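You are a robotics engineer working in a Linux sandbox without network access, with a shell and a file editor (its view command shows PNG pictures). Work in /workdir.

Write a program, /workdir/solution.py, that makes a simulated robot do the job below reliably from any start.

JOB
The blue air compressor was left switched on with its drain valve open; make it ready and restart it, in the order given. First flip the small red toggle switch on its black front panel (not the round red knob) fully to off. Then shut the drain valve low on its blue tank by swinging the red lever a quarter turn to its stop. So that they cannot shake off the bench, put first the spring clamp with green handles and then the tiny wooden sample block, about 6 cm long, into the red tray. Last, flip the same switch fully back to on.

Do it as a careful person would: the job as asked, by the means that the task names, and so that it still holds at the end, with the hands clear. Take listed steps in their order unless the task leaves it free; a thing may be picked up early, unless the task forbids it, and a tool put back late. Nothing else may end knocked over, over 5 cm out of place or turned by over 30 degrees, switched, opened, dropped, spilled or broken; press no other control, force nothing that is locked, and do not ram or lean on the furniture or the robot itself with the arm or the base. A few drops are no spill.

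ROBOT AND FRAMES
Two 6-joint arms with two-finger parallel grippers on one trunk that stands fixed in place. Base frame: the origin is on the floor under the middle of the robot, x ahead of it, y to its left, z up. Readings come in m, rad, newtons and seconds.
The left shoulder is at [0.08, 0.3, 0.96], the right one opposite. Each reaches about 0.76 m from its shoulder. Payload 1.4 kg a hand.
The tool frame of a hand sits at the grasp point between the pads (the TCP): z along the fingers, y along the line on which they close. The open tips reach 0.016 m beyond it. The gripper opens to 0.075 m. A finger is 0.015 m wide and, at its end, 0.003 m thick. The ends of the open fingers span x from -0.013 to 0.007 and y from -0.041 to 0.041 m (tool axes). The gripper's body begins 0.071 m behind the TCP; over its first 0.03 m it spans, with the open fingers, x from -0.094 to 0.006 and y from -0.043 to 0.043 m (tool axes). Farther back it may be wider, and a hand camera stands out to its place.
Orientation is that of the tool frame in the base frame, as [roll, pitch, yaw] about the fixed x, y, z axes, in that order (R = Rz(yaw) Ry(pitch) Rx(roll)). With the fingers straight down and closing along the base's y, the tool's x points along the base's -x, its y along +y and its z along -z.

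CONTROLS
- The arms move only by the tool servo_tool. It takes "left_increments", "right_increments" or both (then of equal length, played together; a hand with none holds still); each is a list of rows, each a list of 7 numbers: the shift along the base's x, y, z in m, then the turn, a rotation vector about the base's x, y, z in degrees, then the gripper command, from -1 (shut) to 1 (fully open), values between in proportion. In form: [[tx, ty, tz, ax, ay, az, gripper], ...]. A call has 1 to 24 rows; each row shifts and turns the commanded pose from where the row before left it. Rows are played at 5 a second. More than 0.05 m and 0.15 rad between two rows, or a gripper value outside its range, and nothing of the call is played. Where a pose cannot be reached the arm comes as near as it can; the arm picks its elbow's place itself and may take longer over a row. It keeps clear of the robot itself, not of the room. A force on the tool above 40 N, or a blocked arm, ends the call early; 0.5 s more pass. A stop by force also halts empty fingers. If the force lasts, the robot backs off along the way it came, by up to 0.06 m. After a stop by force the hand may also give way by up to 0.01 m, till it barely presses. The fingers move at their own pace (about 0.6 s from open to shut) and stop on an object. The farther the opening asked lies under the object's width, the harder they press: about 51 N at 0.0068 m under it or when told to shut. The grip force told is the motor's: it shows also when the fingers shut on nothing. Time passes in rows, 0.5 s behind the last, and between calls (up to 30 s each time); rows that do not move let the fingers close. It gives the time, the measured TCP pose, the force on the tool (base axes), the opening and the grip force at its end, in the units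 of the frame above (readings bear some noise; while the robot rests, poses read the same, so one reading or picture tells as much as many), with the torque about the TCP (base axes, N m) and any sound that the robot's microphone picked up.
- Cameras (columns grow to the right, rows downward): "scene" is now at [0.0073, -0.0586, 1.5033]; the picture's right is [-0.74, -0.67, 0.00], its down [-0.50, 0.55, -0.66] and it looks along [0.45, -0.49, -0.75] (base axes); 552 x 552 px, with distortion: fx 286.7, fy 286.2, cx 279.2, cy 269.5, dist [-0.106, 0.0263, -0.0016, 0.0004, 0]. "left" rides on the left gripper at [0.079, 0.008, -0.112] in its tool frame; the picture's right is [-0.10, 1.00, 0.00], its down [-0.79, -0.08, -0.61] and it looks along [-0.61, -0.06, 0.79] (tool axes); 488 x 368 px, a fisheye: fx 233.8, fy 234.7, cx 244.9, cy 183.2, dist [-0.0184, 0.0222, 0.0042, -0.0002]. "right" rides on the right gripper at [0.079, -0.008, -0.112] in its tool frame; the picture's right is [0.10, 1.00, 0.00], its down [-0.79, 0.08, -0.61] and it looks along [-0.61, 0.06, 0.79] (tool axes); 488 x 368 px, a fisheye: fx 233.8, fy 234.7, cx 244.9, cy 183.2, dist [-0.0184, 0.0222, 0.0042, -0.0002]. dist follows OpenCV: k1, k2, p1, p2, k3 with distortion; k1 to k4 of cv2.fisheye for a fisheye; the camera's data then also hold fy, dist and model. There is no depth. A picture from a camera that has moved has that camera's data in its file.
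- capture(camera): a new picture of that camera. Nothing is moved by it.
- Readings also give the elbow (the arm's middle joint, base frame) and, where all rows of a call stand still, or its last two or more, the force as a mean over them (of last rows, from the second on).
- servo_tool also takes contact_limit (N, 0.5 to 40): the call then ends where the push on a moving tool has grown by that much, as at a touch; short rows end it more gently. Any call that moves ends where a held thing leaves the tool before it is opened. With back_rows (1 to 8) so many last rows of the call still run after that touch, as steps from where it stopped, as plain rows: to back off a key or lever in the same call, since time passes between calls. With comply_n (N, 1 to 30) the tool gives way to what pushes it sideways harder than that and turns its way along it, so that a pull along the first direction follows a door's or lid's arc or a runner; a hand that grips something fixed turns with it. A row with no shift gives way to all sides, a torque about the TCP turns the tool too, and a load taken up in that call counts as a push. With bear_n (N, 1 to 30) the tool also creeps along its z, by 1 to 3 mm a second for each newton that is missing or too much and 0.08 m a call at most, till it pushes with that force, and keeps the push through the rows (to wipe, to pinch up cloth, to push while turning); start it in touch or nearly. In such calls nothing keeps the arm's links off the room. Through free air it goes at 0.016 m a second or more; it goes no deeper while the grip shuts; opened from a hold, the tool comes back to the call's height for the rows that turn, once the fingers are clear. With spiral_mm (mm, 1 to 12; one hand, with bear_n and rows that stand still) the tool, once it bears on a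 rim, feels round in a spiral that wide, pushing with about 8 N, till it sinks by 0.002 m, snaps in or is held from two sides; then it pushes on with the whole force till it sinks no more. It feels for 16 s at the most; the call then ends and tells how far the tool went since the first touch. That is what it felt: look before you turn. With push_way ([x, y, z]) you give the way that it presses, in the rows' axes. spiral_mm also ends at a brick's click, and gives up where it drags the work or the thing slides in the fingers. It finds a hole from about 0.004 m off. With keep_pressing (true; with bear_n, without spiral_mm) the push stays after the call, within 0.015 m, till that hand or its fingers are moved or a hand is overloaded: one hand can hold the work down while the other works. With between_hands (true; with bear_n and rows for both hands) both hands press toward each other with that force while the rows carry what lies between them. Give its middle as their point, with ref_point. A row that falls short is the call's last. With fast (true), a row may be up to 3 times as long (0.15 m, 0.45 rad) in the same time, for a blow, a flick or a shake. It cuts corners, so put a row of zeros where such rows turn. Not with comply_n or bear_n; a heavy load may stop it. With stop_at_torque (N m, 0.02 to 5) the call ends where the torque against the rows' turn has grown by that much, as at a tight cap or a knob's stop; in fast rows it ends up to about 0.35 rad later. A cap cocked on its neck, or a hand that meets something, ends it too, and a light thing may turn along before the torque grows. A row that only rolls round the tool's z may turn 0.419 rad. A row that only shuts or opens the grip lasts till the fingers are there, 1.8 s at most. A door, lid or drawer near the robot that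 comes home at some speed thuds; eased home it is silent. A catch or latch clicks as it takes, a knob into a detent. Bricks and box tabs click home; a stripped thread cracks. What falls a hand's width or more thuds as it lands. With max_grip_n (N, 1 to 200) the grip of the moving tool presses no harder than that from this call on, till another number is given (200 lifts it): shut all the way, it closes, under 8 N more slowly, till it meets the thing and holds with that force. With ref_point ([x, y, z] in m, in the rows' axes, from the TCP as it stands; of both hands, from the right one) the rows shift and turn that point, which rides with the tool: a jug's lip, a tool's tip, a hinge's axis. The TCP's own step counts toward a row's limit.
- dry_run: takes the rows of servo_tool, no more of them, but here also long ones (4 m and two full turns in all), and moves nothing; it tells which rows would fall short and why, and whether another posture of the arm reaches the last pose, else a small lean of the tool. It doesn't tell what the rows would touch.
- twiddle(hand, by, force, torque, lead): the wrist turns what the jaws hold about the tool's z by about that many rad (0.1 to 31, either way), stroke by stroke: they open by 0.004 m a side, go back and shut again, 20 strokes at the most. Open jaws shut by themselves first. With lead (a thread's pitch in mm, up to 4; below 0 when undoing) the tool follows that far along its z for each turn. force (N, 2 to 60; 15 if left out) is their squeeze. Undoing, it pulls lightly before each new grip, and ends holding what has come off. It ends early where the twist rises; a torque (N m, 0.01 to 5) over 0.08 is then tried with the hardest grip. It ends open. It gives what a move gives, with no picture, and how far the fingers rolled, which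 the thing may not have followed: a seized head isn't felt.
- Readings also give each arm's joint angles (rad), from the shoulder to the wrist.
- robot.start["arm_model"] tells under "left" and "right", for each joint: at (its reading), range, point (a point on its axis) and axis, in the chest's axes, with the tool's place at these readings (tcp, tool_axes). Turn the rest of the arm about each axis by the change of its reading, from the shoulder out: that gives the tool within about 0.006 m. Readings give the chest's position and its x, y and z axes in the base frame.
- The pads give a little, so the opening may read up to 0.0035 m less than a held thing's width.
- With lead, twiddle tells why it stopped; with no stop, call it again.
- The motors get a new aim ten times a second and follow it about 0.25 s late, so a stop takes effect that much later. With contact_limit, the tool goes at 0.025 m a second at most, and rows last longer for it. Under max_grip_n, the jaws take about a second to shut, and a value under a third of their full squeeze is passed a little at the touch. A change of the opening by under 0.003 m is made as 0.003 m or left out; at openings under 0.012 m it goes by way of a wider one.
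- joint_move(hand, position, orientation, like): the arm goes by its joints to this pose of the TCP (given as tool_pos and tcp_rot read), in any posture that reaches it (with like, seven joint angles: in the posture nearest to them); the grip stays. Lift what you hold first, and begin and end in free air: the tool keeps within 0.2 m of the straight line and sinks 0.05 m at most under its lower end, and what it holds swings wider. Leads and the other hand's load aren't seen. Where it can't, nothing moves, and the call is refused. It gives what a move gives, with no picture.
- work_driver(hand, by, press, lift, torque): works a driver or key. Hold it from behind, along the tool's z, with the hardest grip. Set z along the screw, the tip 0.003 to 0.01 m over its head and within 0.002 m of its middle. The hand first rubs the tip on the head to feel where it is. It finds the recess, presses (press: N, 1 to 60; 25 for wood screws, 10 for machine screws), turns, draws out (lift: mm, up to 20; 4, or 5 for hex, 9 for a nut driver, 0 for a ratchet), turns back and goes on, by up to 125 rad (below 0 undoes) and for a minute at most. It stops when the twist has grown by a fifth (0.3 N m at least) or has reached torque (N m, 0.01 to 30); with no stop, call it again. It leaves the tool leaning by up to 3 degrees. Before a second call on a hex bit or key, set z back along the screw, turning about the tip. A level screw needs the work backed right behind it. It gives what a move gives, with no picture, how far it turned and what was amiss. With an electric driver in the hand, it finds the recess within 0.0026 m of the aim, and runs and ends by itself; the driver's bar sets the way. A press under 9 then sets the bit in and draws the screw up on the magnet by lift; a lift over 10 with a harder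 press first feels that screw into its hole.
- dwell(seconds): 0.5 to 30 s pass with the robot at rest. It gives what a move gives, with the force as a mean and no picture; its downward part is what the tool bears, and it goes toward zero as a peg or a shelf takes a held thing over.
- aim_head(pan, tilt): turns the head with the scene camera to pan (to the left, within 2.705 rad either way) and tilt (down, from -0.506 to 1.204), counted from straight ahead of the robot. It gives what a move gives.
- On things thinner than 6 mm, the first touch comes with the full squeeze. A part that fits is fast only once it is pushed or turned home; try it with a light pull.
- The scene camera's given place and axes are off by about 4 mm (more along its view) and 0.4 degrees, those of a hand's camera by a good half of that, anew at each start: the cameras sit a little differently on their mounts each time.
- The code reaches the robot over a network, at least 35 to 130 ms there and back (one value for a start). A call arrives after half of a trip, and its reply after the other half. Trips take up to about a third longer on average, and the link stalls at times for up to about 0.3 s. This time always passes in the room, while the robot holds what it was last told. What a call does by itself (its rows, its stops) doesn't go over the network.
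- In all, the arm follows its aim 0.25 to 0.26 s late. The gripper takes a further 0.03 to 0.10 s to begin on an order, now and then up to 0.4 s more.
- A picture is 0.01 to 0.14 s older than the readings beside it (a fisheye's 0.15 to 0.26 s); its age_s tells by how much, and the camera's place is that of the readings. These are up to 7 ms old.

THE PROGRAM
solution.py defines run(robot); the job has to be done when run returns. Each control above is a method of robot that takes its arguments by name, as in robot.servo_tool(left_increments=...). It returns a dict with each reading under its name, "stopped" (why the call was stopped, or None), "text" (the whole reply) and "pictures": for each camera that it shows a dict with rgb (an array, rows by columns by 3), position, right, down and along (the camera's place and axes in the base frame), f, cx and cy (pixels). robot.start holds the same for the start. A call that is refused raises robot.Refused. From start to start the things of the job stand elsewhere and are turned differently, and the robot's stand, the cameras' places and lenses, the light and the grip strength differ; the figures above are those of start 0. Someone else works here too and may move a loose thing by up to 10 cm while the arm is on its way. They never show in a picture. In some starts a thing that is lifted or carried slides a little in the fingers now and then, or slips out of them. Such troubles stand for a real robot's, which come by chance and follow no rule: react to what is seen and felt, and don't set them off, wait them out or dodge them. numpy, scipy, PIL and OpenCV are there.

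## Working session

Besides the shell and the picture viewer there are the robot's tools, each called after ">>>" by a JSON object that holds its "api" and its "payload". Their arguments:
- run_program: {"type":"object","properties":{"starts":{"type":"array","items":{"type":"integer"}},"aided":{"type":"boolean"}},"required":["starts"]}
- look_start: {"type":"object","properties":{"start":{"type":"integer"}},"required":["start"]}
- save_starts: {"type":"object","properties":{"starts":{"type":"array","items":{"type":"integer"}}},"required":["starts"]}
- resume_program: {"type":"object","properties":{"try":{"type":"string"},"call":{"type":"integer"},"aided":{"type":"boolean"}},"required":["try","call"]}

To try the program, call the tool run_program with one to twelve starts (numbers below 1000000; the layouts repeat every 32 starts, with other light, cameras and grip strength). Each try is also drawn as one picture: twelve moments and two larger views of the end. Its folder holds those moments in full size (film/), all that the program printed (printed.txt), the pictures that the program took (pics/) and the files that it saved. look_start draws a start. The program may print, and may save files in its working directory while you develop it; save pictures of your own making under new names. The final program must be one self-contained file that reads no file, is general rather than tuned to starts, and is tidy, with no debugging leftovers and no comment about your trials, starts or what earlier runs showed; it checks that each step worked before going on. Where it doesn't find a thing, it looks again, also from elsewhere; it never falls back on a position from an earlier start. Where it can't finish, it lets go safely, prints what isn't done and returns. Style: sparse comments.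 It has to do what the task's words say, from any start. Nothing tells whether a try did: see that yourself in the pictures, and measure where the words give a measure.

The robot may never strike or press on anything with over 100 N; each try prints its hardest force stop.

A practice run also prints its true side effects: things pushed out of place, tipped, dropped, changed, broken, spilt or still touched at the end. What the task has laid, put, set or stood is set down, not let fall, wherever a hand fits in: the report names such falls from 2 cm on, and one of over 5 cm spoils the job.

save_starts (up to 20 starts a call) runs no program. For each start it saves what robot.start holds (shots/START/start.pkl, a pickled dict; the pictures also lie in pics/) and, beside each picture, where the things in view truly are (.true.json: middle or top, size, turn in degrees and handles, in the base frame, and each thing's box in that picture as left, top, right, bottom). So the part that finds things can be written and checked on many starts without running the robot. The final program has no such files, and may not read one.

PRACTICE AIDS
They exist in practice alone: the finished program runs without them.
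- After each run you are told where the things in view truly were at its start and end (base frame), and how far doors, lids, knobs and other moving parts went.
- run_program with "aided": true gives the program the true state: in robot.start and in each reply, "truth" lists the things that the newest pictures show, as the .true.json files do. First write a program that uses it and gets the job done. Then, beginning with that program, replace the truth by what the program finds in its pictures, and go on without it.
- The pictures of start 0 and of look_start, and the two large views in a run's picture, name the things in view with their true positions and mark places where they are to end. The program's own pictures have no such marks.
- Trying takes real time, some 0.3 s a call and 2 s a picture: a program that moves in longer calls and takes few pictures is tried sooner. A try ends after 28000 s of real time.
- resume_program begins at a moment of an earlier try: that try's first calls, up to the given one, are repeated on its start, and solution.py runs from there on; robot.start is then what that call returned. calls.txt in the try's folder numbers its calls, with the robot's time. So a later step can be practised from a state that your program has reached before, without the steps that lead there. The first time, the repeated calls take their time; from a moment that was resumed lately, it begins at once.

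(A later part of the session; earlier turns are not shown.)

```bash
cd /workdir && cat dev/parts/50_arm.py dev/parts/60_world.py
```

```text
class Trouble(Exception):
    """A step cannot be done."""


class Arm:
    """One arm. `read` holds its joint readings; `error`, which the hand camera measures, makes them true."""

    FRICTION = np.array([4, 14, 8, 6, 5, 3]) * 1e-3
    STIFFNESS = np.array([80, 80, 80, 10, 10, 10])
    DOUBT = np.array([12, 15, 20, 45, 35, 35]) * 1e-3

    def __init__(self, world, robot, side):
        self.world, self.robot, self.side, self.sign = world, robot, side, 1 if side == 'left' else -1
        self.chain = Chain(robot.start['arm_model'][side], np.array(robot.start['chest position']))
        self.error, self.grip = np.zeros(6), 1.0
        self.load, self.origin = [], None  # the parts of a held thing in the tool frame, and where it was taken
        self.note(robot.start)
        self.aim, self.adrift = self.read.copy(), False
        self.drag = np.array([-self.FRICTION, self.FRICTION])  # how far each joint trails its aim, either way
        view, (p, R) = View(robot.start['pictures'][side]), self.pose()
        self.camera = view.moved(R.T @ (view.p - p), R.T @ view.R)

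    def note(self, reply):
        R = Rotation.from_euler('xyz', reply[self.side + '_tcp_rot']).as_matrix()
        self.read = self.chain.ik(np.array(reply[self.side + '_tool_pos']), R)[0]
        self.width, self.reply = reply[self.side + '_width'], reply
        self.force = np.array(reply[self.side + '_ft_force'])  # dev

    @property
    def q(self):
        return self.read + self.error

    def pose(self):
        return self.chain.fk(self.q)

    def solve(self, p, R):
        """Joint angles for poses, the elbow never quite straight, and the angle that is left to the nearest joint limit."""
        q, beyond = self.chain.ik(p, R)
        spare = np.minimum(q - self.error - self.chain.low - [0, 0, 0.25, 0, 0, 0], self.chain.high - q + self.error)
        q = q + np.maximum(0.2 - q[..., 2:3], 0) * [0, -0.5, 1, -0.5, 0, 0]
        return q, np.where(beyond > 0, -1.0, spare.min(-1))

    def raised(self, q, height):
        """The shoulder alone lifts the hand: nearly straight up, and within reach from any posture."""
        radius = np.linalg.norm((self.chain.fk(q)[0] - self.chain.base)[..., :2], axis=-1) - self.chain.links[0]
        return q - (height / radius)[..., None] * np.eye(6)[1]

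    def gaps(self, q, opening, poses, without=()):
        """Clearance of the fingers with the space between them, that of the rest, and the rest's height over the bench."""
        p, R = self.chain.fk(q)
        fingers, rest = hand_points(opening)
        fingers, rest = carried(np.vstack([fingers, *self.load]), p, R), carried(rest, p, R)
        between = carried(box((0,), np.linspace(0.004 - opening / 2, opening / 2 - 0.004, 11), (0.012,)), p, R)
        joints = self.chain.joints(q)
        links = np.stack([joints[..., 1, :] * (1 - t) + joints[..., 2, :] * t for t in (0.0, 0.4, 0.7, 1.0)] +
                         [joints[..., 3, :] + 0.01 * UP], -2)
        gap = [distance(points, poses, without).min(-1) for points in (fingers, between, rest, links)]
        return (np.minimum(gap[0], gap[1] - 0.004), np.minimum(gap[2], gap[3] - LINK_RADIUS),
                np.minimum(rest[..., 2].min(-1), links[..., 2].min(-1) - LINK_RADIUS) - BENCH)

    def between(self, knots, step):
        """Joint angles along a path, the TCP going about `step` from one to the next."""
        out = [knots[0]]
        for a, b in zip(knots[:-1], knots[1:]):
            p, R = self.chain.fk(np.linspace(a, b, 9))
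            turns = Rotation.from_matrix(R[1:] @ np.swapaxes(R[:-1], 1, 2)).magnitude()
            length = 8 * max(np.linalg.norm(np.diff(p, axis=0), axis=1).max(), 0.3 * turns.max())
            out += list(np.linspace(a, b, int(length / step) + 2)[1:])
        return np.array(out)

    def play(self, aims, step=0.035, **options):
        """Leads the motors' aim through these readings. False if the robot stopped on the way or cut the aim short."""
        aims = np.clip(aims, self.chain.low + [0.01, 0.01, 0.15, 0.01, 0.01, 0.01], self.chain.high - 0.01)
        p, R = self.chain.fk(self.between([self.aim, *aims], step))
        turns = Rotation.from_matrix(R[1:] @ np.swapaxes(R[:-1], 1, 2)).as_rotvec(degrees=True)
        rows = np.c_[np.diff(p, axis=0), turns, np.full(len(turns), self.grip)]
        for part in np.array_split(rows, (len(rows) + 23) // 24):
            reply = self.robot.servo_tool(**{self.side + '_increments': part.tolist()}, **options)
            self.note(reply)
            if reply['stopped'] or 'out of reach' in reply['text']:
                for arm in self.world.arms:
                    arm.aim, arm.adrift = arm.read.copy(), True
                trace('STOPPED', reply['stopped'])  # dev
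                return False
        self.aim = aims[-1]
        return True

    def off(self, reading):
        """How far the hand is from where it would be at these readings: shift and turn."""
        p, R = self.chain.fk(np.array([self.read, reading]))
        return np.array([np.linalg.norm(p[0] - p[1]), Rotation.from_matrix(R[0] @ R[1].T).magnitude()])

    def go(self, *path, step=0.035, within=None):
        """Moves through true joint angles, each aimed ahead by what friction holds it back. False if it is blocked."""
        path = np.array(path) - self.error
        for attempt in range(5 if within else 1):
            start, lead, aims = self.read, self.aim - self.read, []
            for a, b in zip([start, *path], path):
                lead = np.select([b - a > 0.002, b - a < -0.002],
                                 [np.maximum(lead, self.drag[1]), np.minimum(lead, self.drag[0])], lead)
                aims += [a + lead, b + lead]
            if not self.play(aims, step):
                return False
            lag, moved = self.aim - self.read, self.read - start
            trace('  go', self.side[0], attempt, np.round((self.chain.fk(self.read)[0] - self.chain.fk(path[-1])[0]) * 1000, 1), '%.1f deg' % (self.off(path[-1])[1] / DEG), 'moved', np.round(moved * 1000), 'lag', np.round(lag * 1000), level=2)  # dev
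            if (self.off(self.aim) > (0.04, 0.09)).any():
                trace('BLOCKED')  # dev
                self.play([self.read])
                self.adrift = True
                return False
            if len(path) == 1 and np.abs(moved).max() < 0.4:
                self.drag += 0.5 * (lag - self.drag) * (np.outer([-1, 1], moved) > 0.003)
            if within and (self.off(path[-1]) < (within, 12 * within)).all():
                break
            path = path[-1:]
        return True

    def press(self, force):
        """Pushes with the fingertips by setting each joint's aim off as far as its stiffness asks."""
        p, R = self.chain.fk(self.read + np.vstack([np.zeros(6), 1e-5 * np.eye(6)]))
        tips = p + R @ TIP
        self.play([self.read + (tips[1:] - tips[0]) / 1e-5 @ force / self.STIFFNESS], step=0.02)

    def recover(self):
        """After a stop the motors' aim is not known; a move by the joints, in free air, sets it anew."""
        if self.adrift:
            keys = {'position': '_tool_pos', 'orientation': '_tcp_rot', 'like': '_joint angles'}
            try:
                reply = self.robot.joint_move(hand=self.side, **{k: self.reply[self.side + v] for k, v in keys.items()})
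            except self.robot.Refused:
                return
            self.aim, self.adrift = self.read.copy(), False
            self.note(reply)

    def close_in(self, way):
        """Goes forward to way(0) in stages, which makes up errors without any joint turning back."""
        p, R = self.chain.fk(way(0.0))
        if not (self.go(way(0.025)) and self.go(way(0.02), within=0.003) and self.go(way(0.015), way(0.0), step=0.005)):
            return False
        # What then lacks in depth is hardly made up, for the tips may be touching.
        lacking = max((p - self.pose()[0]) @ R[:, 2] - 0.002, 0)
        return lacking < 0.007 and self.go(self.solve(p - lacking * R[:, 2], R)[0], within=0.004)

    def draw_back(self, way):
        p, R = self.pose()
        self.go(self.solve(p - way * R[:, 2], R)[0], step=0.008)

    def set_grip(self, width):
        self.grip = float(np.clip(2 * width / 0.075 - 1, -1, 1))

    def open_to(self, width, **options):
        self.set_grip(width)
        self.play([self.aim], **options)

    def travel(self, goal, poses, within=None):
        """Goes to `goal` over the things on the bench, raising both ends of the way as much as is needed."""
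        self.recover()
        start, routes = self.q, []
        for up, down in itertools.product((0.0, 0.05, 0.12, 0.22), repeat=2):
            a, b = self.raised(start, up), self.raised(goal, down)
            for fold in (0.0, 0.5):
                middle = (a + b) / 2 + fold * np.array([0, -1.0, 0.8, 0, 0, 0])
                knots = [start] + [a] * (up > 0) + [middle] * (fold > 0) + [b] * (down > 0) + [goal]
                if (np.array(knots[1:-1]).reshape(-1, 6) > self.chain.high - 0.03).any():
                    continue
                q = self.between(knots, 0.02)
                fingers, rest, height = self.gaps(q, self.width, poses)
                p, R = self.chain.fk(q)
                tips = carried(np.vstack([TIP, *self.load]), p, R)[..., 2].min(-1) - BENCH
                away = np.minimum(*(np.linalg.norm((p - end)[:, :2], axis=1) for end in p[[0, -1]]))
                gap = np.minimum(np.minimum(fingers, rest), np.where(away > 0.03, np.minimum(tips, height) - CLUTTER, 1))
                cost = short(gap, 0.045).sum() + 0.004 * len(q)
                if self.load:  # what slips out of the fingers has to stay on the bench
                    cost += (short(self.world.from_edge(p), 0.14) * np.maximum(tips, 0) / 0.03).sum()
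                routes.append((cost, gap.min() - min(gap[0], gap[-1], 0.02), knots))
        _, margin, knots = min(routes, key=lambda route: route[0] + 100 * (route[1] < -0.008))
        trace(' travel', self.side, len(knots), 'cost %.2f margin %.3f' % (_, margin), level=2)  # dev
        if margin < -0.008:
            raise Trouble('no free way for the %s arm' % self.side)
        if not self.go(*knots[1:], within=within):
            raise Trouble('the %s arm was stopped on its way' % self.side)

    def views(self, view):
        """A picture of the hand camera as a function that gives its View for any joint angles."""
        view = view.moved(self.camera.p, self.camera.R).without(hand_parts(self.width)[:3] + self.load, 4)

        def at(q):
            p, R = self.chain.fk(q)
            return view.moved(p + R @ view.p, R @ view.R)
        return at

    def look(self):
        """A new picture, as a function that gives its View for any joint error."""
        self.note(self.robot.dwell(seconds=0.5))
        at, read = self.views(View(self.robot.capture(camera=self.side)['pictures'][self.side])), self.read
        return lambda error: at(read + error)

    def measured(self, views, marks):
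        """The joint error with which shapes of known place fit a picture best."""
        fits = [refine(lambda x: (views(x), marks), guess, self.error, self.DOUBT, (20, 14, 10, 6, 4, 3))
                for guess in (self.error, align(views, self.error, self.DOUBT, marks))]
        return max(fits, key=lambda x: np.dot(*match(views(x), marks)) - 0.02 * (((x - self.error) / self.DOUBT) ** 2).sum())

    def vantage(self, q, shape, poses):
        """Joint angles that hover near `q` and bring as much of a shape into sight as can be."""
        (p, R), at = self.chain.fk(q), self.views(self.camera)
        shift, height = np.array(list(itertools.product((-0.03, 0.0, 0.03, 0.06, 0.09), (HOVER, HOVER + 0.03)))).T
        q, spare = self.solve(p + np.outer(shift, R[:, 0] * [1, 1, 0]) / np.hypot(*R[:2, 0]), R)
        q = self.raised(q, height)
        fingers, rest, height_of_rest = self.gaps(q, 0.075, poses)
        sight = [np.mean([match(view.moved(view.p + [*off, 0], view.R), shape)[1] for off in grid(0.02, 0.02)[::2]])
                 for view in map(at, q)]
        cost = 2 * height + np.abs(shift) / 2 + 2 * short(np.minimum(fingers, rest), 0.035) + (spare < 0.04) * 10
        return q[(cost + short(height_of_rest, CLUTTER) - sight).argmin()]

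    def lookout(self, place, poses):
        """The cost and the joint angles for seeing all round a place from as steeply above as can be."""
        heading = np.arctan2(*(place - self.chain.base[:2])[::-1])
        slant, yaw, pitch, roll = DEG * np.array(list(itertools.product(
            range(0, 41, 10), range(-40, 41, 20), range(30, 91, 10), range(-110, 111, 55)))).T
        R = tool_rot(heading + yaw, pitch, roll)
        p = np.r_[place, BENCH] + 0.27 * (rot(2, heading) @ rot(1, -slant))[..., 2] - R @ self.camera.p
        q, spare = self.solve(p, R)
        view, around = self.camera.without(hand_parts(self.width)[:3], 4), grid(0.13, 0.065) + place
        hidden = sample(view.hidden.astype(np.float32), view.project((np.c_[around, np.full(25, BENCH)] - p[:, None]) @ R), 1.0)
        cost = 3 * hidden.mean(1) + slant + 0.1 * np.abs(q - self.q).max(1) + 10 * (spare < 0.05)
        best = np.argsort(cost)[:80]
        cost = cost[best] + 10 * short(np.min(self.gaps(q[best], self.width, poses), 0), 0.04)
        return cost.min(), q[best[cost.argmin()]]

    def hidden_in(self, view):
        joints = self.chain.joints(self.q)
        cube = box(*[(-0.034, 0.034)] * 3) @ rot(2, self.q[0]).T
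        links = np.vstack([np.linspace(a, b, 6) for a, b in zip(joints[:-1], joints[1:])])[:, None] + cube
        parts = [*links, *(carried(part, *self.pose()) for part in hand_parts(self.width))]
        return view.without([part for part in parts if ((part - view.p) @ view.R[:, 2]).min() > 0.05], 4)


class World:
    """What is known of the bench: poses (x, y, yaw) of its things and the angles of switch and lever."""

    def __init__(self, robot):
        self.robot, self.arms = robot, [Arm(self, robot, side) for side in ('left', 'right')]
        self.poses, self.forms, self.angles = {}, {}, np.array([SWITCH_THROW, np.pi / 2])
        self.seen_from = {}  # each arm finds the compressor a few millimetres elsewhere
        self.refuted = []  # places where the head camera saw a thing and the hand camera did not
        self.failed = {name: [] for name in FORMS}  # poses at which a thing did not come to lie flat
        self.mended = dict.fromkeys(FORMS, 0)  # how often a thing in the tray was to be taken up again
        self.handled, self.laid, self.setbacks = set(), set(), 0
        self.edge, self.timber_score = -1.0, 0.66
        self.eye = self.without_arms(View(robot.start['pictures']['scene']))
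        self.centre = self.eye.onto_level(self.eye.p + self.eye.R[:, 2], BENCH)

    def rest(self, arm):
        """A posture high up and off to the side of the work."""
        dx, dy = self.centre - arm.chain.base[:2]
        return np.array([np.clip(np.arctan2(dy, dx) + arm.sign * 70 * DEG, -1.6, 1.6), -0.5, 1.75, 0.55, 0, 0])

    def wake(self):
        for arm in self.arms:
            p, R = arm.pose()
            lifted = arm.solve(p + np.linspace(0, max(BENCH + 0.1 - p[2], 0), 3)[1:, None] * UP, R)[0]
            arm.go(*lifted, arm.raised(lifted[-1], 0.12), np.r_[arm.q[0], self.rest(arm)[1:]], self.rest(arm))

    def employ(self, arm):
        """Parks all arms but this one."""
        for other in self.arms:
            if other is not arm and np.abs(other.q - self.rest(other)).max() > 0.25:
                other.travel(self.rest(other), self.poses)

    def overview(self, spot):
        """A picture of the head camera, aimed at a spot on the bench."""
        self.robot.aim_head(pan=float(np.arctan2(spot[1], spot[0])),
                            tilt=float(min(np.arctan2(self.eye.p[2] - BENCH, np.hypot(*spot)), 1.2)))
        self.robot.dwell(seconds=0.5)
        return self.without_arms(View(self.robot.capture(camera='scene')['pictures']['scene']))

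    def without_arms(self, view):
        for arm in self.arms:
            view = arm.hidden_in(view)
        return view

    def survey(self):
        """Finds compressor and tray with the head camera, and the timber that stands in the way."""
        first = self.centre
        for turn in (0.0, 0.3, -0.3, 0.7, -0.7, 1.2, -1.2):
            self.centre = rot(2, turn)[:2, :2] @ first
            self.employ(None)
            pose = find_compressor(self.overview(self.centre), compressor_shape(*self.angles))
            if pose is None:
                continue
            self.poses['compressor'], self.centre = pose, placed(np.array([-0.26, -0.03, 0]), pose)[:2]
            self.employ(None)
            view = self.overview(rot(2, turn / 2)[:2, :2] @ self.centre)
            if self.get_bearings(view):
                self.mind_timber(self.eye)
                for name in FORMS:
                    self.spot(view, self.looks_of(name), 0.62)
                return
        raise Trouble('compressor and tray were not found')

    def get_bearings(self, view):
        """Places compressor, bench edge, tray and timber by a picture of the head camera. False if it shows no tray."""
        shape, old = compressor_shape(*self.angles), self.poses['compressor']
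        self.shift_to(refine(lambda x: (view, at_pose(shape, x)), old, old, (0.02, 0.02, 0.05)))
        self.edge = bench_edge(view, self.poses['compressor'])
        if not self.spot(view, [TRAY], 0.6):
            return False
        self.mind_timber(view)
        return True

    def shift_to(self, compressor):
        """The things keep their places to the compressor when a camera sees that a little elsewhere."""
        shift = (compressor - self.poses['compressor']) * [1, 1, 0]
        self.poses = {name: pose + shift for name, pose in self.poses.items()} | {'compressor': compressor}

    def mind_timber(self, view):
        if self.timber_score < 0.8:
            self.timber_score = self.spot(view, [TIMBER], self.timber_score) or self.timber_score

    def looks_of(self, name):
        return FORMS[name] if name in self.handled else FORMS[name][:1]

    def keep(self, thing, pose):
        if thing is TRAY and 'tray' in self.poses:
            for name in FORMS.keys() & self.poses:
                if self.in_tray(self.poses[name]):
                    self.poses[name] = self.poses[name] + [*(pose - self.poses['tray'])[:2], 0]
        self.forms[thing.name], self.poses[thing.name] = thing, pose
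        if thing.name == 'clamp' and 'block' in self.poses and distance(np.r_[self.poses['block'][:2], BENCH], {'clamp': pose}) <= 0:
            del self.poses['block']

    def others(self, *names):
        """The parts of the things on the bench but these."""
        shapes = {key: thing.shape for key, thing in self.forms.items() if key not in names}
        shapes['compressor'] = [(None, HOUSING), (None, TANK)]
        return [placed(corners, self.poses[key]) for key in shapes.keys() & self.poses for _, corners in shapes[key]]

    def in_tray(self, places, slack=0.0):
        x, y, yaw = self.poses['tray']
        return (np.abs((places[..., :2] - [x, y]) @ rot(2, yaw)[:2, :2]) - slack < TRAY_FLOOR_HALF).all(-1)

    def from_edge(self, places):
        x, y, yaw = self.poses['compressor']
        return (places[..., :2] - [x, y]) @ [np.cos(yaw), np.sin(yaw)] - self.edge

    def floor(self, pose):
        return TRAY_FLOOR * self.in_tray(pose)

    def edges(self, thing, pose):
        """The parts of a thing that it is fitted by, raised if it lies in the tray."""
        lift = self.floor(pose) * UP if thing.grips else 0.0
        return [(channel, corners + lift) for channel, corners in thing.shape[:thing.known_by]]

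    def propped(self, thing, pose):
        """Whether a pose is clearly tipped, and such that the thing could rest in it against another."""
        corners = placed(thing.corners(), pose)
        points = np.linspace(corners[:, None], corners[None], 5).reshape(-1, 3)
        low, high = corners[:, 2].min() - BENCH, corners[:, 2].max() - BENCH
        return (-0.012 < low < TRAY_TOP + 0.012 and high > 0.035 and abs(thing.tip[1]) < 70 * DEG and
                distance(points, self.poses, [thing.name]).min() < 0.015)

    def belief(self, view, thing, pose):
        """The rating of a thing at a pose, without what stands in front of it; 0 where it cannot be."""
        if self.from_edge(pose) < 0:
            return 0.0
        if not thing.grips:
            return rating(view, thing, pose)
        ends = placed(np.vstack([np.vstack([c, c.mean(0)]) for _, c in self.edges(thing, pose)]), pose)
        if thing.tip and not self.propped(thing, pose):
            return 0.0
        sight = (view.p - ends) / np.linalg.norm(view.p - ends, axis=1, keepdims=True)
        rays = ends + np.arange(0, 0.12, 0.004)[:, None, None] * sight
        screens = [placed(piece, self.poses[name]) for name in self.forms.keys() & self.poses.keys() - {thing.name, 'block'}
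                   for ranges, outside in box_distances(rays, name, self.poses[name]) if outside.min() < 0
                   for piece in pieces(*ranges)]
        return rating(view.without(screens + self.others(thing.name, 'tray', 'timber', 'block'), 0), thing, pose, self.floor(pose))

    def spot(self, view, forms, least, not_at=()):
        """Looks for a thing all over the work place. Its rating, or 0 if it is not found."""
        name, found = forms[0].name, [(0.0, 0.0, None, None)]
        beyond = [] if view.fisheye else [placed(box((self.edge - 0.02, self.edge - 0.3), (y, y + 0.1), (0,)),
                                                 self.poses['compressor']) for y in np.arange(-0.5, 0.5, 0.1)]
        areas = [(view.without(beyond + (self.others(name) if name != 'tray' else []), 1), self.centre, 0.36)]
        if forms[0].grips:
            areas.append((view.without(self.others(name, 'tray'), 0), self.poses['tray'][:2], 0.12))
        for rank, thing in enumerate(forms):
            for part, centre, reach in areas:
                for pose in candidates(part, thing, centre, reach, 0.12):
                    pose = fitted(part, self.edges(thing, pose), pose)
                    if all(np.hypot(*(pose - p)[:2]) > 0.03 for p in not_at):
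                        score = self.belief(part, thing, pose)
                        far = max(np.hypot(*(pose[:2] - self.centre)) - 0.25, 0)
                        found.append((score - far - 0.1 * (rank > 0) if score > least else 0.0, score, thing, pose))
            if max(entry[0] for entry in found) > 0.7:
                break
        merit, score, thing, pose = max(found, key=lambda entry: entry[0])
        trace('spot', name, np.round(sorted((f[0] for f in found), reverse=True)[:4], 2), versus(name, pose))  # dev
        if merit > 0:
            self.keep(thing, pose)
            snap(view, [at_pose(thing.shape, pose)], name)  # dev
        return score if merit > 0 else 0.0

    def landmarks(self, arm, views, with_tray):
        """The known things that a hand's picture shows, and the arm's error as measured by them."""
        compressor = at_pose(compressor_shape(*self.angles), self.poses['compressor'])[2:]
        for marks in [at_pose(TRAY.shape, self.poses['tray']) + compressor] * with_tray + [compressor]:
            if match(views(arm.error), marks)[1].sum() > 0.35:
                error = arm.measured(views, marks)
                clear, sight = match(views(error), marks)
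                sure = clear @ sight > 1.2 if marks is compressor else clear[0] > 0.75 and sight[0] > 0.3
                if sure and np.abs((error - arm.error) / arm.DOUBT).max() < 3:
                    return marks, error
        return [], arm.error

    def look_down(self, arm, forms, near, reach=0.13):
        """Looks for a thing with the hand camera, and measures the arm's error by it and by its neighbours."""
        views, name = arm.look(), forms[0].name
        marks, error = self.landmarks(arm, views, name != 'tray')
        searched = views(error).without(self.others(name, 'tray', 'clamp', 'block'), 2)

        def fit(thing, pose, doubt=(0.006, 0.006, 0.06), reach=22 if name == 'tray' else 10, marks=marks, error=error):
            guess, doubt = np.r_[error, pose, thing.tip], np.r_[arm.DOUBT, doubt, (0.3, 0.3, 0.02)[:len(thing.tip)]]
            x = refine(lambda x: (views(x[:6]), at_pose(self.edges(thing.tipped(x[9:]), pose), x[6:9]) + marks),
                       guess, guess, doubt, [r for r in (45, 30, 22, 15, 10, 7, 5, 3, 2) if r <= reach])
            thing, x = thing.tipped(x[9:]), x[:9]
            expected = np.hypot(*(x[6:8] - near[:2])) < 0.025 and abs(wrap(x[8] - near[2], thing.period)) < 0.2
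            score = self.belief(views(x[:6]), thing, x[6:]) + 0.15 * expected
            fits.append((score - 0.1 * (thing is not forms[0]) - 0.05 * (not marks), score, thing, x))

        def best():
            return max(fits, key=lambda entry: entry[0])[1:]

        fits, known = [], self.forms.get(name, forms[0])
        fit(known, near)
        if name == 'tray' and best()[0] < 0.9:
            fit(TRAY, near, marks=[], error=arm.measured(views, at_pose(TRAY.shape, near)))
        if name == 'clamp' and best()[0] < 1:
            fit(known, near, reach=45)
            fit(known, near, reach=22, marks=[], error=arm.error)
        for thing in forms:
            if best()[0] < (1.0 if thing.tip else 0.85):
                for pose in candidates(searched, thing, near[:2], reach, 0.045):
                    fit(thing, pose, (0.05, 0.05, 0.5))
        score, thing, x = best()
        if score < (0.8 if name == 'block' and np.hypot(*(x[6:8] - near[:2])) > 0.025 else 0.62):
            trace('look', name, 'NOT SEEN %.2f' % score); snap(views(error), [marks] * bool(marks), 'miss')  # dev
            return False
        x[8] = near[2] + wrap(x[8] - near[2], thing.period)
        trace('look', name, arm.side, '%.2f' % score, np.round(np.array(thing.tip) * [57, 57, 1000][:len(thing.tip)]), 'EDGE' * (thing is CLAMP_ON_EDGE), 'marks %d' % len(marks), np.round(x[:6] * 1000), 'dp', np.round((arm.chain.fk(arm.read + x[:6])[0] - arm.chain.fk(arm.read)[0]) * 1000), 'change', np.round((x[6:] - near) * [1000, 1000, 57]), versus(name, x[6:]))  # dev
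        snap(views(x[:6]), [at_pose(self.edges(thing, x[6:]), x[6:]) + marks], name)  # dev
        arm.error = x[:6]
        self.keep(thing, x[6:])
        self.mind_timber(views(arm.error))
        return True

    def look_over(self, name, near):
        """Looks for a thing from above a place, with the hand that gets there best."""
        (cost, q), arm = min(((arm.lookout(near[:2], self.poses), arm) for arm in self.arms), key=lambda o: o[0][0])
        trace('lookout', arm.side, '%.2f' % cost, np.round(q, 2))  # dev
        if cost > 4:
            return False
        self.employ(arm)
        arm.travel(q, self.poses)
        return self.look_down(arm, self.looks_of(name), near, 0.17)

    def confirm(self, name):
        """Looks from above for a thing whose place is in doubt, and strikes that place off if it is not there."""
        if not self.look_over(name, self.poses[name]):
            self.refuted.append(self.poses.pop(name))
        return name in self.poses

    def look_at_panel(self, arm):
        """Measures the arm's error against the compressor, and reads switch and lever."""
        views, guess = arm.look(), np.r_[0.8 * arm.error, self.poses['compressor'], self.angles]
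        doubt = np.r_[arm.DOUBT, 0.006, 0.006, 0.02, 0.4, 0.4]

        def model(x):
            return views(x[:6]), at_pose(compressor_shape(*x[9:]), x[6:9])

        def fit(marks):
            x = refine(model, np.r_[arm.measured(views, marks), guess[6:]], guess, doubt, (12, 8, 6, 4))
            for part, control in enumerate((SWITCH, VALVE)):
                trials = [np.r_[x[:9 + part], angle, x[10 + part:]] for angle in np.linspace(*control.ends, 13)]
                x = max(trials, key=lambda trial: redness(*model(trial), part))
            x = refine(model, x, np.r_[guess[:9], x[9:]], doubt, (5, 4, 3, 2))
            return x, *match(*model(x))
        shape = model(guess)[1]
        for marks in (shape[2:], shape, shape[:5]):
            x, clear, sight = fit(marks)
            if clear.sum() > 3.3:
                break
        snap(model(x)[0], [model(x)[1]], 'panel')  # dev
        trace('panel', arm.side, np.round(x[:6] * 1000), 'dp', np.round((arm.chain.fk(arm.read + x[:6])[0] - arm.chain.fk(arm.read)[0]) * 1000), 'angles', np.round(x[9:] / DEG, 1), 'true', now('compressor switch'), now('tank drain valve'), np.round(clear, 1), np.round(sight[:2], 1))  # dev
        if clear.sum() <= 3.3:
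            return np.zeros(2, bool)
        read = (clear[:2] > 0.55) & (sight[:2] > 0.4)
        arm.error, self.angles = x[:6], np.where(read, x[9:], self.angles)
        self.shift_to(x[6:9])
        self.seen_from[arm] = x[6:9]
        return read
```

```bash
cd /workdir && cat dev/parts/70_controls.py dev/parts/90_run.py dev/parts/00_head.py
```

```text
# The arms are too soft to push switch or lever over, but they twist well: each is pinched and turned about its axis.

class Control(NamedTuple):
    name: str
    part: int
    ends: tuple
    slack: float  # how near to an end it must be seen
    snaps: bool
    pivot: np.ndarray
    axis: tuple
    points: tuple  # where the handle points at angle 0
    radius: float  # where it is pinched
    size: tuple  # its length and width between the pads
    pad: float  # how far beyond the TCP the pads take it
    lead: float  # how far the jaws may be turned ahead of it
    box: tuple
    pitches: range
    rolls: range


SWITCH = Control('switch', 0, (-SWITCH_THROW, SWITCH_THROW), 12 * DEG, True, SWITCH_PIVOT, (0, 1, 0), (-1, 0, 0),
                 0.016, (0.02, 0.007), 0.008, 27 * DEG, PADDLE_BOX, range(-20, 21, 2), range(-95, -84, 5))
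VALVE = Control('valve', 1, (0.0, np.pi / 2), 4 * DEG, False, VALVE_PIVOT, (-1, 0, 0), (0, -1, 0),
                0.0185, (0.05, 0.0124), 0.006, 82 * DEG, LEVER_BOX, range(8, 33, 4), range(-112, -69, 6))
STAND_OFF = 0.055


def plan_stroke(world, control, goal, most_lead):
    """The arm, the opening, the turning axis and the poses (p, R) of the best stroke toward `goal`."""
    pose, angle = world.poses['compressor'], np.clip(world.angles[control.part], *control.ends)
    frame, pivot = rot(2, pose[2]), placed(control.pivot, pose)
    along = frame @ Rotation.from_rotvec(angle * np.array(control.axis)).apply(control.points)
    axis = frame @ control.axis * (1 if goal > np.mean(control.ends) else -1)
    yaw, pitch, roll, swivel = np.array(list(itertools.product(
        range(-35, 26, 5), control.pitches, control.rolls, (0, 1)))).T
    R = frame @ tool_rot(yaw * DEG, pitch * DEG, roll * DEG)
    lead = wrap(np.arctan2(-R[..., 1] @ along, R[..., 1] @ np.cross(axis, along)) - 0.7, np.pi) + 0.7
    askew = np.abs(R[..., 1] @ axis)
    keep = (lead > 0) & (lead < most_lead) & (askew < 0.37)
    dislike = 3 * askew ** 2 + (yaw * DEG) ** 2 + 0.2 * swivel
    R, lead, swivel, dislike = (values[keep, None] for values in (R, lead, swivel, dislike))
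    opening = min(0.074, np.dot(control.size, [np.sin(lead.max()), np.cos(lead.max())]) + 0.022)
    turns = np.arange(0, abs(goal - angle) + 0.27, 0.1)
    if control.snaps:  # the squeeze draws the paddle in line with the jaws, and it goes the last bit by itself
        dislike = dislike + 10 * np.maximum(abs(goal - angle) - 0.15 - turns - lead, 0) + turns
    else:
        dislike = dislike + 3 * (turns[-1] - turns)
    swing = Rotation.from_rotvec(turns[:, None] * axis).as_matrix()
    # The handle can swivel between the pads, which lets the fingers keep their heading.
    heading = apply(np.swapaxes(swing @ R, -1, -2), R[..., 2])
    R = swing @ R @ rot(1, swivel * np.arctan2(heading[..., 0], heading[..., 2]))
    p = pivot + control.radius * swing @ along - R @ [-0.002, 0, control.pad]
    best = (np.inf,)
    for arm in world.arms:
        q, spare = arm.solve(p, R)[0], arm.solve(*shifted(p, R, pose, world.seen_from.get(arm, pose)))[1]
        back, spare_back = arm.solve(p - STAND_OFF * R[..., 2], R)
        fine = np.cumprod((spare > 0.03) & (spare_back > 0.03), 1) > 0
        fingers, rest, height = np.minimum(*(arm.gaps(j[fine], opening, world.poses, [control.box]) for j in (q, back)))
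        cost = np.full(fine.shape, np.inf)
        cost[fine] = np.where((fingers > 0) & (rest > 0.004) & (height > 0.012), 0, np.inf)
        cost[fine] += 3 * short(rest, 0.025) + 2 * short(height, 0.04) + 2 * short(fingers, 0.006) + short(spare[fine], 0.2)
        cost = np.maximum.accumulate(cost, 1) + dislike
        cost[:, :2] = np.inf
        k, last = np.unravel_index(cost.argmin(), cost.shape)
        if cost[k, last] < best[0]:
            best = cost[k, last], arm, opening, axis, p[k, :last + 1], R[k, :last + 1]
            note = 'stroke %s %s from %.0f: cost %.2f ypr %s sw %d lead %.0f turn %.0f open %.3f gaps %s' % (control.name, arm.side, angle / DEG, cost[k, last], np.round(Rotation.from_matrix(frame.T @ R[k, 0] @ LEVEL.T).as_euler('ZYX', degrees=True)), swivel[k, 0], lead[k, 0] / DEG, turns[last] / DEG, opening, np.round(np.min(arm.gaps(q[k, :last + 1], opening, world.poses, [control.box]), 1) * 1000))  # dev
    if best[0] == np.inf:
        raise Trouble('the %s is out of reach' % control.name)
    trace(note)  # dev
    return best[1:]


def twist(arm, stroke, axis, limit):
    """Takes a pinched handle through the stroke's joint angles. True if it would not follow."""
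    start = arm.read - stroke[0]
    for before, q in zip(stroke, stroke[1:]):
        moved = arm.play([start + q + np.clip(q - before, -1.3 * arm.FRICTION, 1.3 * arm.FRICTION)], step=0.02)
        behind = Rotation.from_matrix(arm.chain.fk(arm.aim)[1] @ arm.chain.fk(arm.read)[1].T).as_rotvec() @ axis
        trace('  twist %.3f' % behind, 'width', arm.width, 'lag', np.round((arm.aim - arm.read) * 1000), arm.force)  # dev
        if behind > limit or not moved:
            return True
    return False


def set_control(world, control, goal):
    """Turns a control to one of its ends, stroke by stroke, until the hand camera shows it there."""
    twist_limit, most_lead = 0.125, control.lead
    for _ in range(14):
        if control.snaps and abs(world.angles[control.part] - goal) < control.slack:
            world.angles[control.part] = -goal
        angle, planned = world.angles[control.part], world.poses['compressor']
        arm, opening, axis, places, axes = plan_stroke(world, control, goal, most_lead)

        def joints(back=0.0):
            p, R = shifted(places, axes, planned, world.poses['compressor'])
            return arm.solve(p - back * R[..., 2], R)[0]

        def inspect():
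            for back in (0.0, 0.03, -0.02):
                if back:
                    arm.go(joints(STAND_OFF + back)[0])
                if world.look_at_panel(arm)[control.part]:
                    return world.angles[control.part]
            raise Trouble('the %s cannot be made out' % control.name)

        world.employ(arm)
        arm.set_grip(opening)
        arm.travel(joints(STAND_OFF)[0], world.poses)
        if abs(inspect() - angle) > 0.3:
            if abs(world.angles[control.part] - goal) < control.slack:
                return
            continue
        arm.go(joints(0.031)[0], within=0.005)
        world.look_at_panel(arm)
        in_reach = arm.solve(*shifted(places[0], axes[0], planned, world.poses['compressor']))[1] > -0.15
        if not (in_reach and arm.close_in(lambda back: joints(back)[0])):
            arm.draw_back(0.03)
            continue
        arm.open_to(0.0, max_grip_n=200)
        trace('pinched', arm.width, 'force', arm.force)  # dev
        first = arm.pose()[1]
        stalled = arm.width > 0.003 and twist(arm, joints(), axis, twist_limit)
        turned = Rotation.from_matrix(arm.pose()[1] @ first.T).as_rotvec() @ axis
        arm.play([arm.read])
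        arm.open_to(min(arm.width + 0.018, opening))
        if control.snaps:
            arm.draw_back(0.006)
            arm.press(4.5 * np.sign(goal) * UP)
            trace('pressed', np.round((arm.aim - arm.read) * 1000), arm.force)  # dev
            arm.set_grip(opening)
            arm.play([arm.read])
        arm.draw_back(0.045)
        arm.recover()
        arm.go(joints(STAND_OFF)[0])
        world.angles[control.part] = goal if control.snaps else max(angle - turned, goal)
        left = (inspect() - goal) * np.sign(np.mean(control.ends) - goal)
        # A long stroke may end just short of the stop; a short one is turned well past it.
        if left < (control.slack if control.snaps or abs(angle - goal) < 0.2 else 0.5 * DEG):
            return
        twist_limit = min(twist_limit + 0.03 * stalled, 0.2)
        most_lead = max(most_lead - 0.15 * control.snaps, 0.15)
    raise Trouble('the %s did not get to its stop' % control.name)


def run(robot):
    world = World(robot)
    steps = [('switch off', set_control, SWITCH, -SWITCH_THROW), ('drain valve shut', set_control, VALVE, 0.0),
             ('clamp into the tray', put_in_tray, 'clamp'), ('block into the tray', put_in_tray, 'clamp', 'block'),
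             ('switch on', set_control, SWITCH, SWITCH_THROW)]
    world.wake()
    for _ in range(4):
        try:
            let_go(world)
            world.survey()
            while steps:
                label, action, *arguments = steps[0]
                action(world, *arguments)
                print('Done:', label)
                steps.pop(0)
            break
        except (Trouble, robot.Refused, ValueError, LookupError) as trouble:
            trace('TROUBLE', __import__('traceback').format_exc())  # dev
            print('Trouble:', trouble)
    try:
        let_go(world)
        world.employ(None)
    except (Trouble, robot.Refused) as trouble:
        print('Trouble:', trouble)
    if steps:
        print('Not done:', ', '.join(step[0] for step in steps))
"""Switch the compressor off, shut its drain valve, clear clamp and block into the tray, switch it on."""
import copy
import itertools
from typing import NamedTuple

import cv2
import numpy as np
from scipy.optimize import least_squares
from scipy.spatial import ConvexHull
from scipy.spatial.transform import Rotation

UP = np.array([0.0, 0.0, 1.0])
DEG = np.pi / 180
BENCH = 0.88
```

```bash
cd /workdir && cat dev/parts/80_carry.py
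```

```text
# Carrying: arm, hold and resting place are chosen together by what they cost in clearance and reach.

RELEASE = 0.014


class Hold(NamedTuple):
    """A hand's pose in the frame of the thing that it takes."""
    p: np.ndarray
    R: np.ndarray
    opening: float

    def at(self, pose, floor=0.0):
        turn = rot(2, pose[..., 2])
        return apply(turn, self.p) + pose * [1, 1, 0] + (BENCH + floor) * UP, turn @ self.R

    def on(self, form):
        tip = form.tip or (0, 0, 0)
        return Hold(tipping(tip) @ self.p + tip[2] * UP, tipping(tip) @ self.R, self.opening)


class Way(NamedTuple):
    """A way to hold a thing, the fingers leaning about the line on which they close. It is set down with a sideways tilt."""
    arm: Arm
    thing: Thing
    grip: Grip
    heading: float
    lean: float
    tilt: float

    def hold(self, margin=RELEASE, tilt=None):
        opening = min(self.grip.width + margin, 0.074)
        R = rot(2, self.heading) @ rot(0, self.tilt if tilt is None else tilt) @ rot(1, self.lean) @ np.diag([-1.0, 1.0, -1.0])
        p = -R @ [-0.002, 0, 0.008]
        p[2] = -0.007 - (box((-0.01, 0.007), (-opening / 2, opening / 2), TIP[2:]) @ R[2]).min()
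        return Hold(p + self.grip.middle, R, opening)

    def fits(self):
        """Whether the hand keeps clear of those parts of the thing that it does not take."""
        def gap(margin, part):
            hold = self.hold(margin, 0.0)
            return clearance(carried(hand_points(hold.opening)[part], hold.p, hold.R), self.thing.shape)
        return gap(0.028, 1) > 0.008 and gap(0.028, 0) > 0.003 and gap(0.004, 0) > -0.002

    def strain(self, world, hold, poses, floor=0.0, leeway=0.0):
        """How awkward it is to come down on the thing at these poses."""
        q, spare = self.arm.solve(*hold.at(poses, floor))
        cost, fine = np.full(len(q), np.inf), spare > 0.04
        if fine.any():
            column = self.arm.raised(q[fine, None], np.array([0, 0.025, 0.06, HOVER]))
            fingers, rest, height = np.min(self.arm.gaps(column, hold.opening, world.poses, [self.thing.name]), -1)
            fingers, rest = fingers + leeway, rest + leeway
            cost[fine] = np.where((fingers > 0.001) & (rest > 0.005) & (height > 0.012), 0, np.inf)
            cost[fine] += 3 * short(fingers, 0.015) + 3 * short(rest, 0.028) + 8 * short(rest, 0.017)
            cost[fine] += short(height, 0.04) + short(spare[fine], 0.25)
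        return cost

    def joints(self, world, hold, pose, height=0.0):
        return self.arm.raised(self.arm.solve(*hold.at(pose, world.floor(pose)))[0], height)

    def holding(self):
        return self.arm.width > 0.003 and abs(self.arm.width + 0.002 - self.grip.width) < 0.008

    def dislike(self):
        """Upright fingers are best, and a camera low over the bench sees little."""
        hold = self.hold()
        camera = hold.p + hold.R @ self.arm.camera.p
        return self.grip.dislike + self.lean ** 2 + 3 * abs(self.tilt) + 6 * short(camera[2], 0.09)

    def pick(self, world):
        """The cost and the hold for taking the thing where it lies; after setbacks, less clearance will do."""
        pose, leeway, options = world.poses[self.thing.name], 0.002 * min(world.setbacks, 2), []
        for margin, tilt in itertools.product((0.028, 0.016), [tilt for tilt in self.grip.tilts if tilt * self.tilt >= 0]):
            hold = self.hold(margin, tilt).on(world.forms[self.thing.name])
            away = np.abs(self.joints(world, hold, pose, HOVER) - self.arm.q).max()
            cost = 3 * abs(tilt) + self.dislike() + 2 * short(hold.opening - self.grip.width, 0.028) + 0.25 * min(away, 0.8)
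            options.append((cost + self.strain(world, hold, pose[None], world.floor(pose), leeway)[0], hold))
        return min(options, key=lambda option: option[0])

    def landings(self, world, poses, costs):
        """The most promising of these resting places, no two nearly the same, with their full costs."""
        hold = self.hold()
        p, R = hold.at(poses)
        spare = self.arm.solve(p, R)[1]
        fine = np.flatnonzero((spare > 0.04) & np.isfinite(costs))
        gap = distance(carried(np.vstack(hand_points(hold.opening))[::3], p[fine], R[fine]), world.poses,
                       [self.thing.name, 'compressor']).min(1)
        guess = (costs + short(spare, 0.25))[fine] + 4 * short(gap, 0.02)
        order = fine[distinct(poses[fine], np.where(gap > 0, guess, np.inf), 60)]
        return poses[order], costs[order] + self.strain(world, hold, poses[order])


def distinct(poses, costs, count):
    """Indices of the cheapest poses, of those that are nearly the same only one."""
    order = np.argsort(costs)[:np.isfinite(costs).sum()]
    first = np.unique(np.round(poses[order] / [0.02, 0.02, 0.6]), axis=0, return_index=True)[1]
    return order[np.sort(first)[:count]]


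def ways(world, thing):
    options = [Way(arm, thing, grip, grip.heading + flip, lean * DEG, 0.0)
               for arm, grip, flip, lean in itertools.product(world.arms, thing.grips, (0, np.pi), range(-48, 49, 8))]
    return [way._replace(tilt=tilt) for way in options if way.fits() for tilt in (way.grip.tilts if thing is CLAMP else [0.0])]


def footprints(world, thing, places, step):
    """Poses of a thing at these places, how far each is from other things, and the points that it covers."""
    tray = world.poses['tray']
    poses = np.array([(*place, tray[2] + yaw) for place in places for yaw in np.arange(0, 2 * np.pi, step)])
    corners = np.unique(np.vstack([np.vstack([c, (c + c.mean(0)) / 2]) for _, c in thing.shape]) * [1, 1, 0], axis=0)
    points = carried(corners + (BENCH + 0.01) * UP, poses * [1, 1, 0], rot(2, poses[:, 2]))
    return poses, distance(points, world.poses, [thing.name]).min(1), points


def tightness(gap):
    return 8 * short(gap, 0.022) + 10 * short(gap, 0.012)


def tray_places(world, thing):
    tray = world.poses['tray']
    poses, gap, points = footprints(world, thing, grid(0.1, 0.0075) @ rot(2, tray[2])[:2, :2].T + tray[:2], 15 * DEG)
    keep = world.in_tray(points).all(1) & (gap > 0.003)
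    poses, costs = poses[keep], tightness(gap[keep])
    if thing.name == 'clamp':  # it has to leave room for the block
        following = world.forms.get('block', FORMS['block'][0])
        free, wanted, worth = tray_places(world, following), [], []
        for way in ways(world, following._replace(grips=following.grips[:2])):
            places, prices = way.landings(world, *free)
            wanted.append(places * [1, 1, 0] + np.outer(places[:, 2] % np.pi, UP))
            worth.append(prices + (min(way.pick(world)[0], 2.5) if 'block' in world.poses else 0))
        wanted, worth = np.vstack(wanted), np.concatenate(worth)
        best = distinct(wanted, worth, 400)
        points = carried(lattice(following.shape[0][1] * [1, 1, 0.5]) + BENCH * UP, wanted[best] * [1, 1, 0], rot(2, wanted[best, 2]))
        costs += [np.min(worth[best] + tightness(distance(points, {'clamp': pose}).min(1)), initial=15) for pose in poses]
    return poses, costs


def plan_carry(world, name, may_relay):
    """The way to hold a thing, and a place on the bench if it first has to be put nearer."""
    thing = world.forms[name].level()
    free, options = tray_places(world, thing), ways(world, thing)
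    taking = np.array([way.pick(world)[0] for way in options])
    laying = np.array([way.landings(world, *free)[1].min(initial=np.inf) for way in options])
    if laying.min() == np.inf and name == 'block' and 'clamp' in world.poses:
        return plan_carry(world, 'clamp', False)  # to make room
    k = (taking + laying).argmin()
    best = taking[k] + laying[k], k, None
    if may_relay and best[0] > laying.min() + 3:
        area = placed(box(np.arange(-0.36, -0.17, 0.02), np.arange(-0.17, 0.08, 0.024), (0,)), world.poses['compressor'])
        poses, gap, points = footprints(world, thing, area[:, :2], 20 * DEG)
        gap = np.minimum(gap, world.from_edge(points).min(1) - 0.01)
        keep = (gap > 0.025) & ~world.in_tray(points).any(1)
        poses = poses[keep]
        rest = laying + [way.dislike() for way in options]
        onward = np.min([options[j].strain(world, options[j].hold(0.028, 0.0), poses) + rest[j]
                         for j in rest.argsort()[:12]], 0) + short(gap[keep], 0.05) + 2
        for k in taking.argsort()[:12]:
            places, costs = options[k].landings(world, poses, onward)
            if taking[k] + costs.min(initial=np.inf) < best[0]:
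                best = taking[k] + costs.min(), k, places[costs.argmin()]
    cost, k, relay = best
    if cost == np.inf:
        world.confirm(name)
        raise Trouble('the %s is out of reach' % name)
    trace('carry', name, options[k].arm.side, 'cost %.2f pick %.2f lay %.2f (best %.2f) lean %.0f tilt %.0f width %.3f ' % (cost, taking[k], laying[k], laying.min(), options[k].lean / DEG, options[k].tilt / DEG, options[k].grip.width), 'RELAY' * (relay is not None))  # dev
    return options[k], relay


def differs(a, b):
    return np.hypot(*(a - b)[:2]) > 0.015 or abs(wrap(a[2] - b[2])) > 0.15


def take(world, way):
    """Comes down on a thing, looking at it from two heights, and lifts it. False if it has to be planned anew."""
    arm, name = way.arm, way.thing.name
    world.employ(arm)
    limit, near, misses = way.pick(world)[0] + 1.5 + world.setbacks, False, 0
    for _ in range(7):
        (cost, hold), form, before = way.pick(world), world.forms[name], world.poses[name]
        if cost > limit or form.level() is not way.thing:
            return False
        arm.set_grip(hold.opening)
        if near:
            arm.travel(way.joints(world, hold, before, 0.04), world.poses, within=0.004)
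        else:
            arm.travel(arm.vantage(way.joints(world, hold, before), at_pose(form.shape, before), world.poses), world.poses)
        seen = world.look_down(arm, world.looks_of(name), before)
        if not seen and not near:
            world.confirm(name)
            return False
        misses, same = misses + (not seen), not differs(before, world.poses[name])
        if near and same and (seen or misses > 1):
            break
        near = seen and same
    else:
        return False
    (cost, hold), form = way.pick(world), world.forms[name]
    if cost > limit or form.level() is not way.thing:
        return False
    pose = world.poses.pop(name)
    world.handled.add(name)
    world.laid.discard(name)
    arm.set_grip(hold.opening)
    arm.go(way.joints(world, hold._replace(p=hold.p + 0.025 * UP), pose), within=0.002)
    if descend(arm, way.joints(world, hold, pose), 0.012):
        arm.go(way.joints(world, hold, pose), step=0.012, within=0.002)
        arm.open_to(0.0, max_grip_n=200)
    trace('gripped', name, arm.width, np.round((arm.pose()[0] - hold.at(pose)[0]) * 1000), arm.force)  # dev
    if not way.holding():
        arm.open_to(hold.opening)
        arm.go(arm.raised(arm.q, HOVER))
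        return False
    arm.load, arm.origin = [(corners - hold.p) @ hold.R for _, corners in form.shape], arm.q
    arm.go(arm.raised(arm.q, HOVER), step=0.02)
    trace('lifted', name, arm.width)  # dev
    return way.holding()


def descend(arm, q, slack):
    """Lowers a hand gently. False if it comes to rest on something on the way."""
    return arm.go(q, step=0.015) and arm.pose()[0][2] < arm.chain.fk(q)[0][2] + slack


def berth(world, way, like=None):
    """The best pose in the tray for the held thing: of equal ones that most like a former choice, and none that failed."""
    poses, costs = way.landings(world, *tray_places(world, way.thing))
    if costs.min(initial=np.inf) == np.inf:
        raise Trouble('no room for the %s in the tray' % way.thing.name)

    def apart(pose):
        return np.linalg.norm((poses - pose)[:, :2], axis=1) + 0.1 * np.abs(wrap(poses[:, 2] - pose[2]))
    costs += sum(5 * short(apart(pose), 0.05) for pose in world.failed[way.thing.name])
    costs += 0 if like is None else 3 * apart(like)
    trace('berth', np.round(poses[costs.argmin()] - world.poses['tray'], 3), '%.2f' % costs.min())  # dev
    return poses[costs.argmin()]


def approach(world, way):
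    """Brings the held thing over the tray, and settles on a pose there by a look from the hand."""
    arm, pose = way.arm, berth(world, way)
    for _ in range(3):
        tray, before = world.poses['tray'], pose
        arm.travel(arm.vantage(way.joints(world, way.hold(), pose), at_pose(TRAY.shape, tray), world.poses), world.poses)
        seen = world.look_down(arm, [TRAY], tray)
        if not seen and not world.spot(world.overview(tray[:2]), [TRAY], 0.6):
            raise Trouble('the tray is not where it was')
        if way.thing.name == 'block' and 'clamp' in world.poses:
            world.look_down(arm, [world.forms['clamp']], world.poses['clamp'], 0.03)
        pose = berth(world, way, pose)
        if seen and not differs(tray, world.poses['tray']) and abs(wrap(pose[2] - before[2])) < 0.6:
            break
    return pose


def lay(world, way, relay):
    """Sets the held thing down in the tray or at the relay place, and looks where it has come to lie."""
    arm, hold, name = way.arm, way.hold(), way.thing.name
    pose = approach(world, way) if relay is None else relay
    arm.travel(way.joints(world, hold, pose, 0.08), world.poses, within=0.003)
    if not way.holding():
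        raise Trouble('the %s slipped' % name)
    above, down = (way.joints(world, hold, pose, height) for height in (0.025, -0.005))
    slack = min(0.018 + 0.004 * len(world.failed[name]), 0.03)
    if not (descend(arm, above, slack) and arm.go(above, within=0.003) and descend(arm, down, slack + 0.005)):
        trace('NOT DOWN', np.round((arm.pose()[0] - hold.at(pose, world.floor(pose))[0]) * 1000), arm.force)  # dev
        arm.go(arm.raised(arm.q, 0.06), step=0.02)
        world.failed[name].append(pose)
        raise Trouble('the %s did not get down' % name)
    trace('down', arm.width, np.round((arm.pose()[0] - hold.at(pose, world.floor(pose))[0]) * 1000), arm.force)  # dev
    arm.open_to(hold.opening)
    arm.load, down = [], arm.q
    world.laid.add(name)
    world.forms[name] = way.thing
    arm.go(arm.raised(down, 0.08), step=0.02)
    arm.travel(arm.vantage(down, at_pose(way.thing.shape, pose), world.poses), world.poses)
    if not world.look_down(arm, world.looks_of(name), pose):
        world.look_over(name, pose)
    if world.forms[name].tip:
        world.failed[name].append(pose)


def let_go(world):
    """Whatever still hangs in a hand is set down where it was taken."""
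    for arm in world.arms:
        if arm.load and arm.width > 0.003:
            arm.travel(arm.raised(arm.origin, HOVER), world.poses)
            arm.go(arm.raised(arm.origin, 0.025), arm.origin, step=0.015, within=0.003)
            arm.open_to(min(arm.width + RELEASE, 0.075))
            arm.go(arm.raised(arm.q, HOVER))
        arm.load = []


def locate(world, name):
    """Finds a thing with the head camera, else with the hand cameras from all over the work place."""
    world.employ(None)
    world.poses.pop(name, None)
    for turn in (0.0, 0.35, -0.35):
        world.employ(None)
        view = world.overview(rot(2, turn)[:2, :2] @ world.centre)
        world.get_bearings(view)
        for other in FORMS.keys() - {name}:
            world.spot(view, world.looks_of(other), 0.8)
        if world.spot(view, world.looks_of(name), min(0.62 + 0.06 * len(world.refuted), 0.8), world.refuted):
            if not world.in_tray(world.poses[name]) or world.confirm(name):
                return
    places = list(placed(box((-0.32, -0.16), (0.0, -0.19, 0.19), (0,)), world.poses['compressor']))
    places.insert(0 if name in world.handled else len(places), world.poses['tray'])
    if not any(world.look_over(name, np.r_[place[:2], 0.0]) for place in places):
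        world.handled.add(name)
        raise Trouble('the %s was not found' % name)


def stowed(world, name):
    """Whether a thing has been set down in the tray, not fallen into it, and lies there without leaning."""
    if name not in world.poses:
        locate(world, name)
    corners = placed(world.forms[name].corners(), world.poses[name])
    if world.mended[name] > 5:  # it cannot be taken up again, and has to stay as it is
        return world.in_tray(corners.mean(0))
    return name in world.laid and not world.forms[name].tip and world.in_tray(corners, 0.01).all()


def put_in_tray(world, *names):
    """Sees to it that these things lie in the tray, one after the other."""
    world.refuted, relays = [], 0
    locate(world, names[-1])
    for _ in range(14):
        name = next((name for name in names if not stowed(world, name)), None)
        if name is None:
            return
        world.mended[name] += world.in_tray(world.poses[name])
        try:
            way, relay = plan_carry(world, name, relays < 2)
            if take(world, way):
                lay(world, way, relay)
                relays, world.setbacks = relays + (relay is not None), 0
                continue
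        except Trouble as trouble:
            print('Trying again:', trouble)
        world.setbacks += 1
        let_go(world)
    raise Trouble('the %s did not get into the tray' % names[-1])
```

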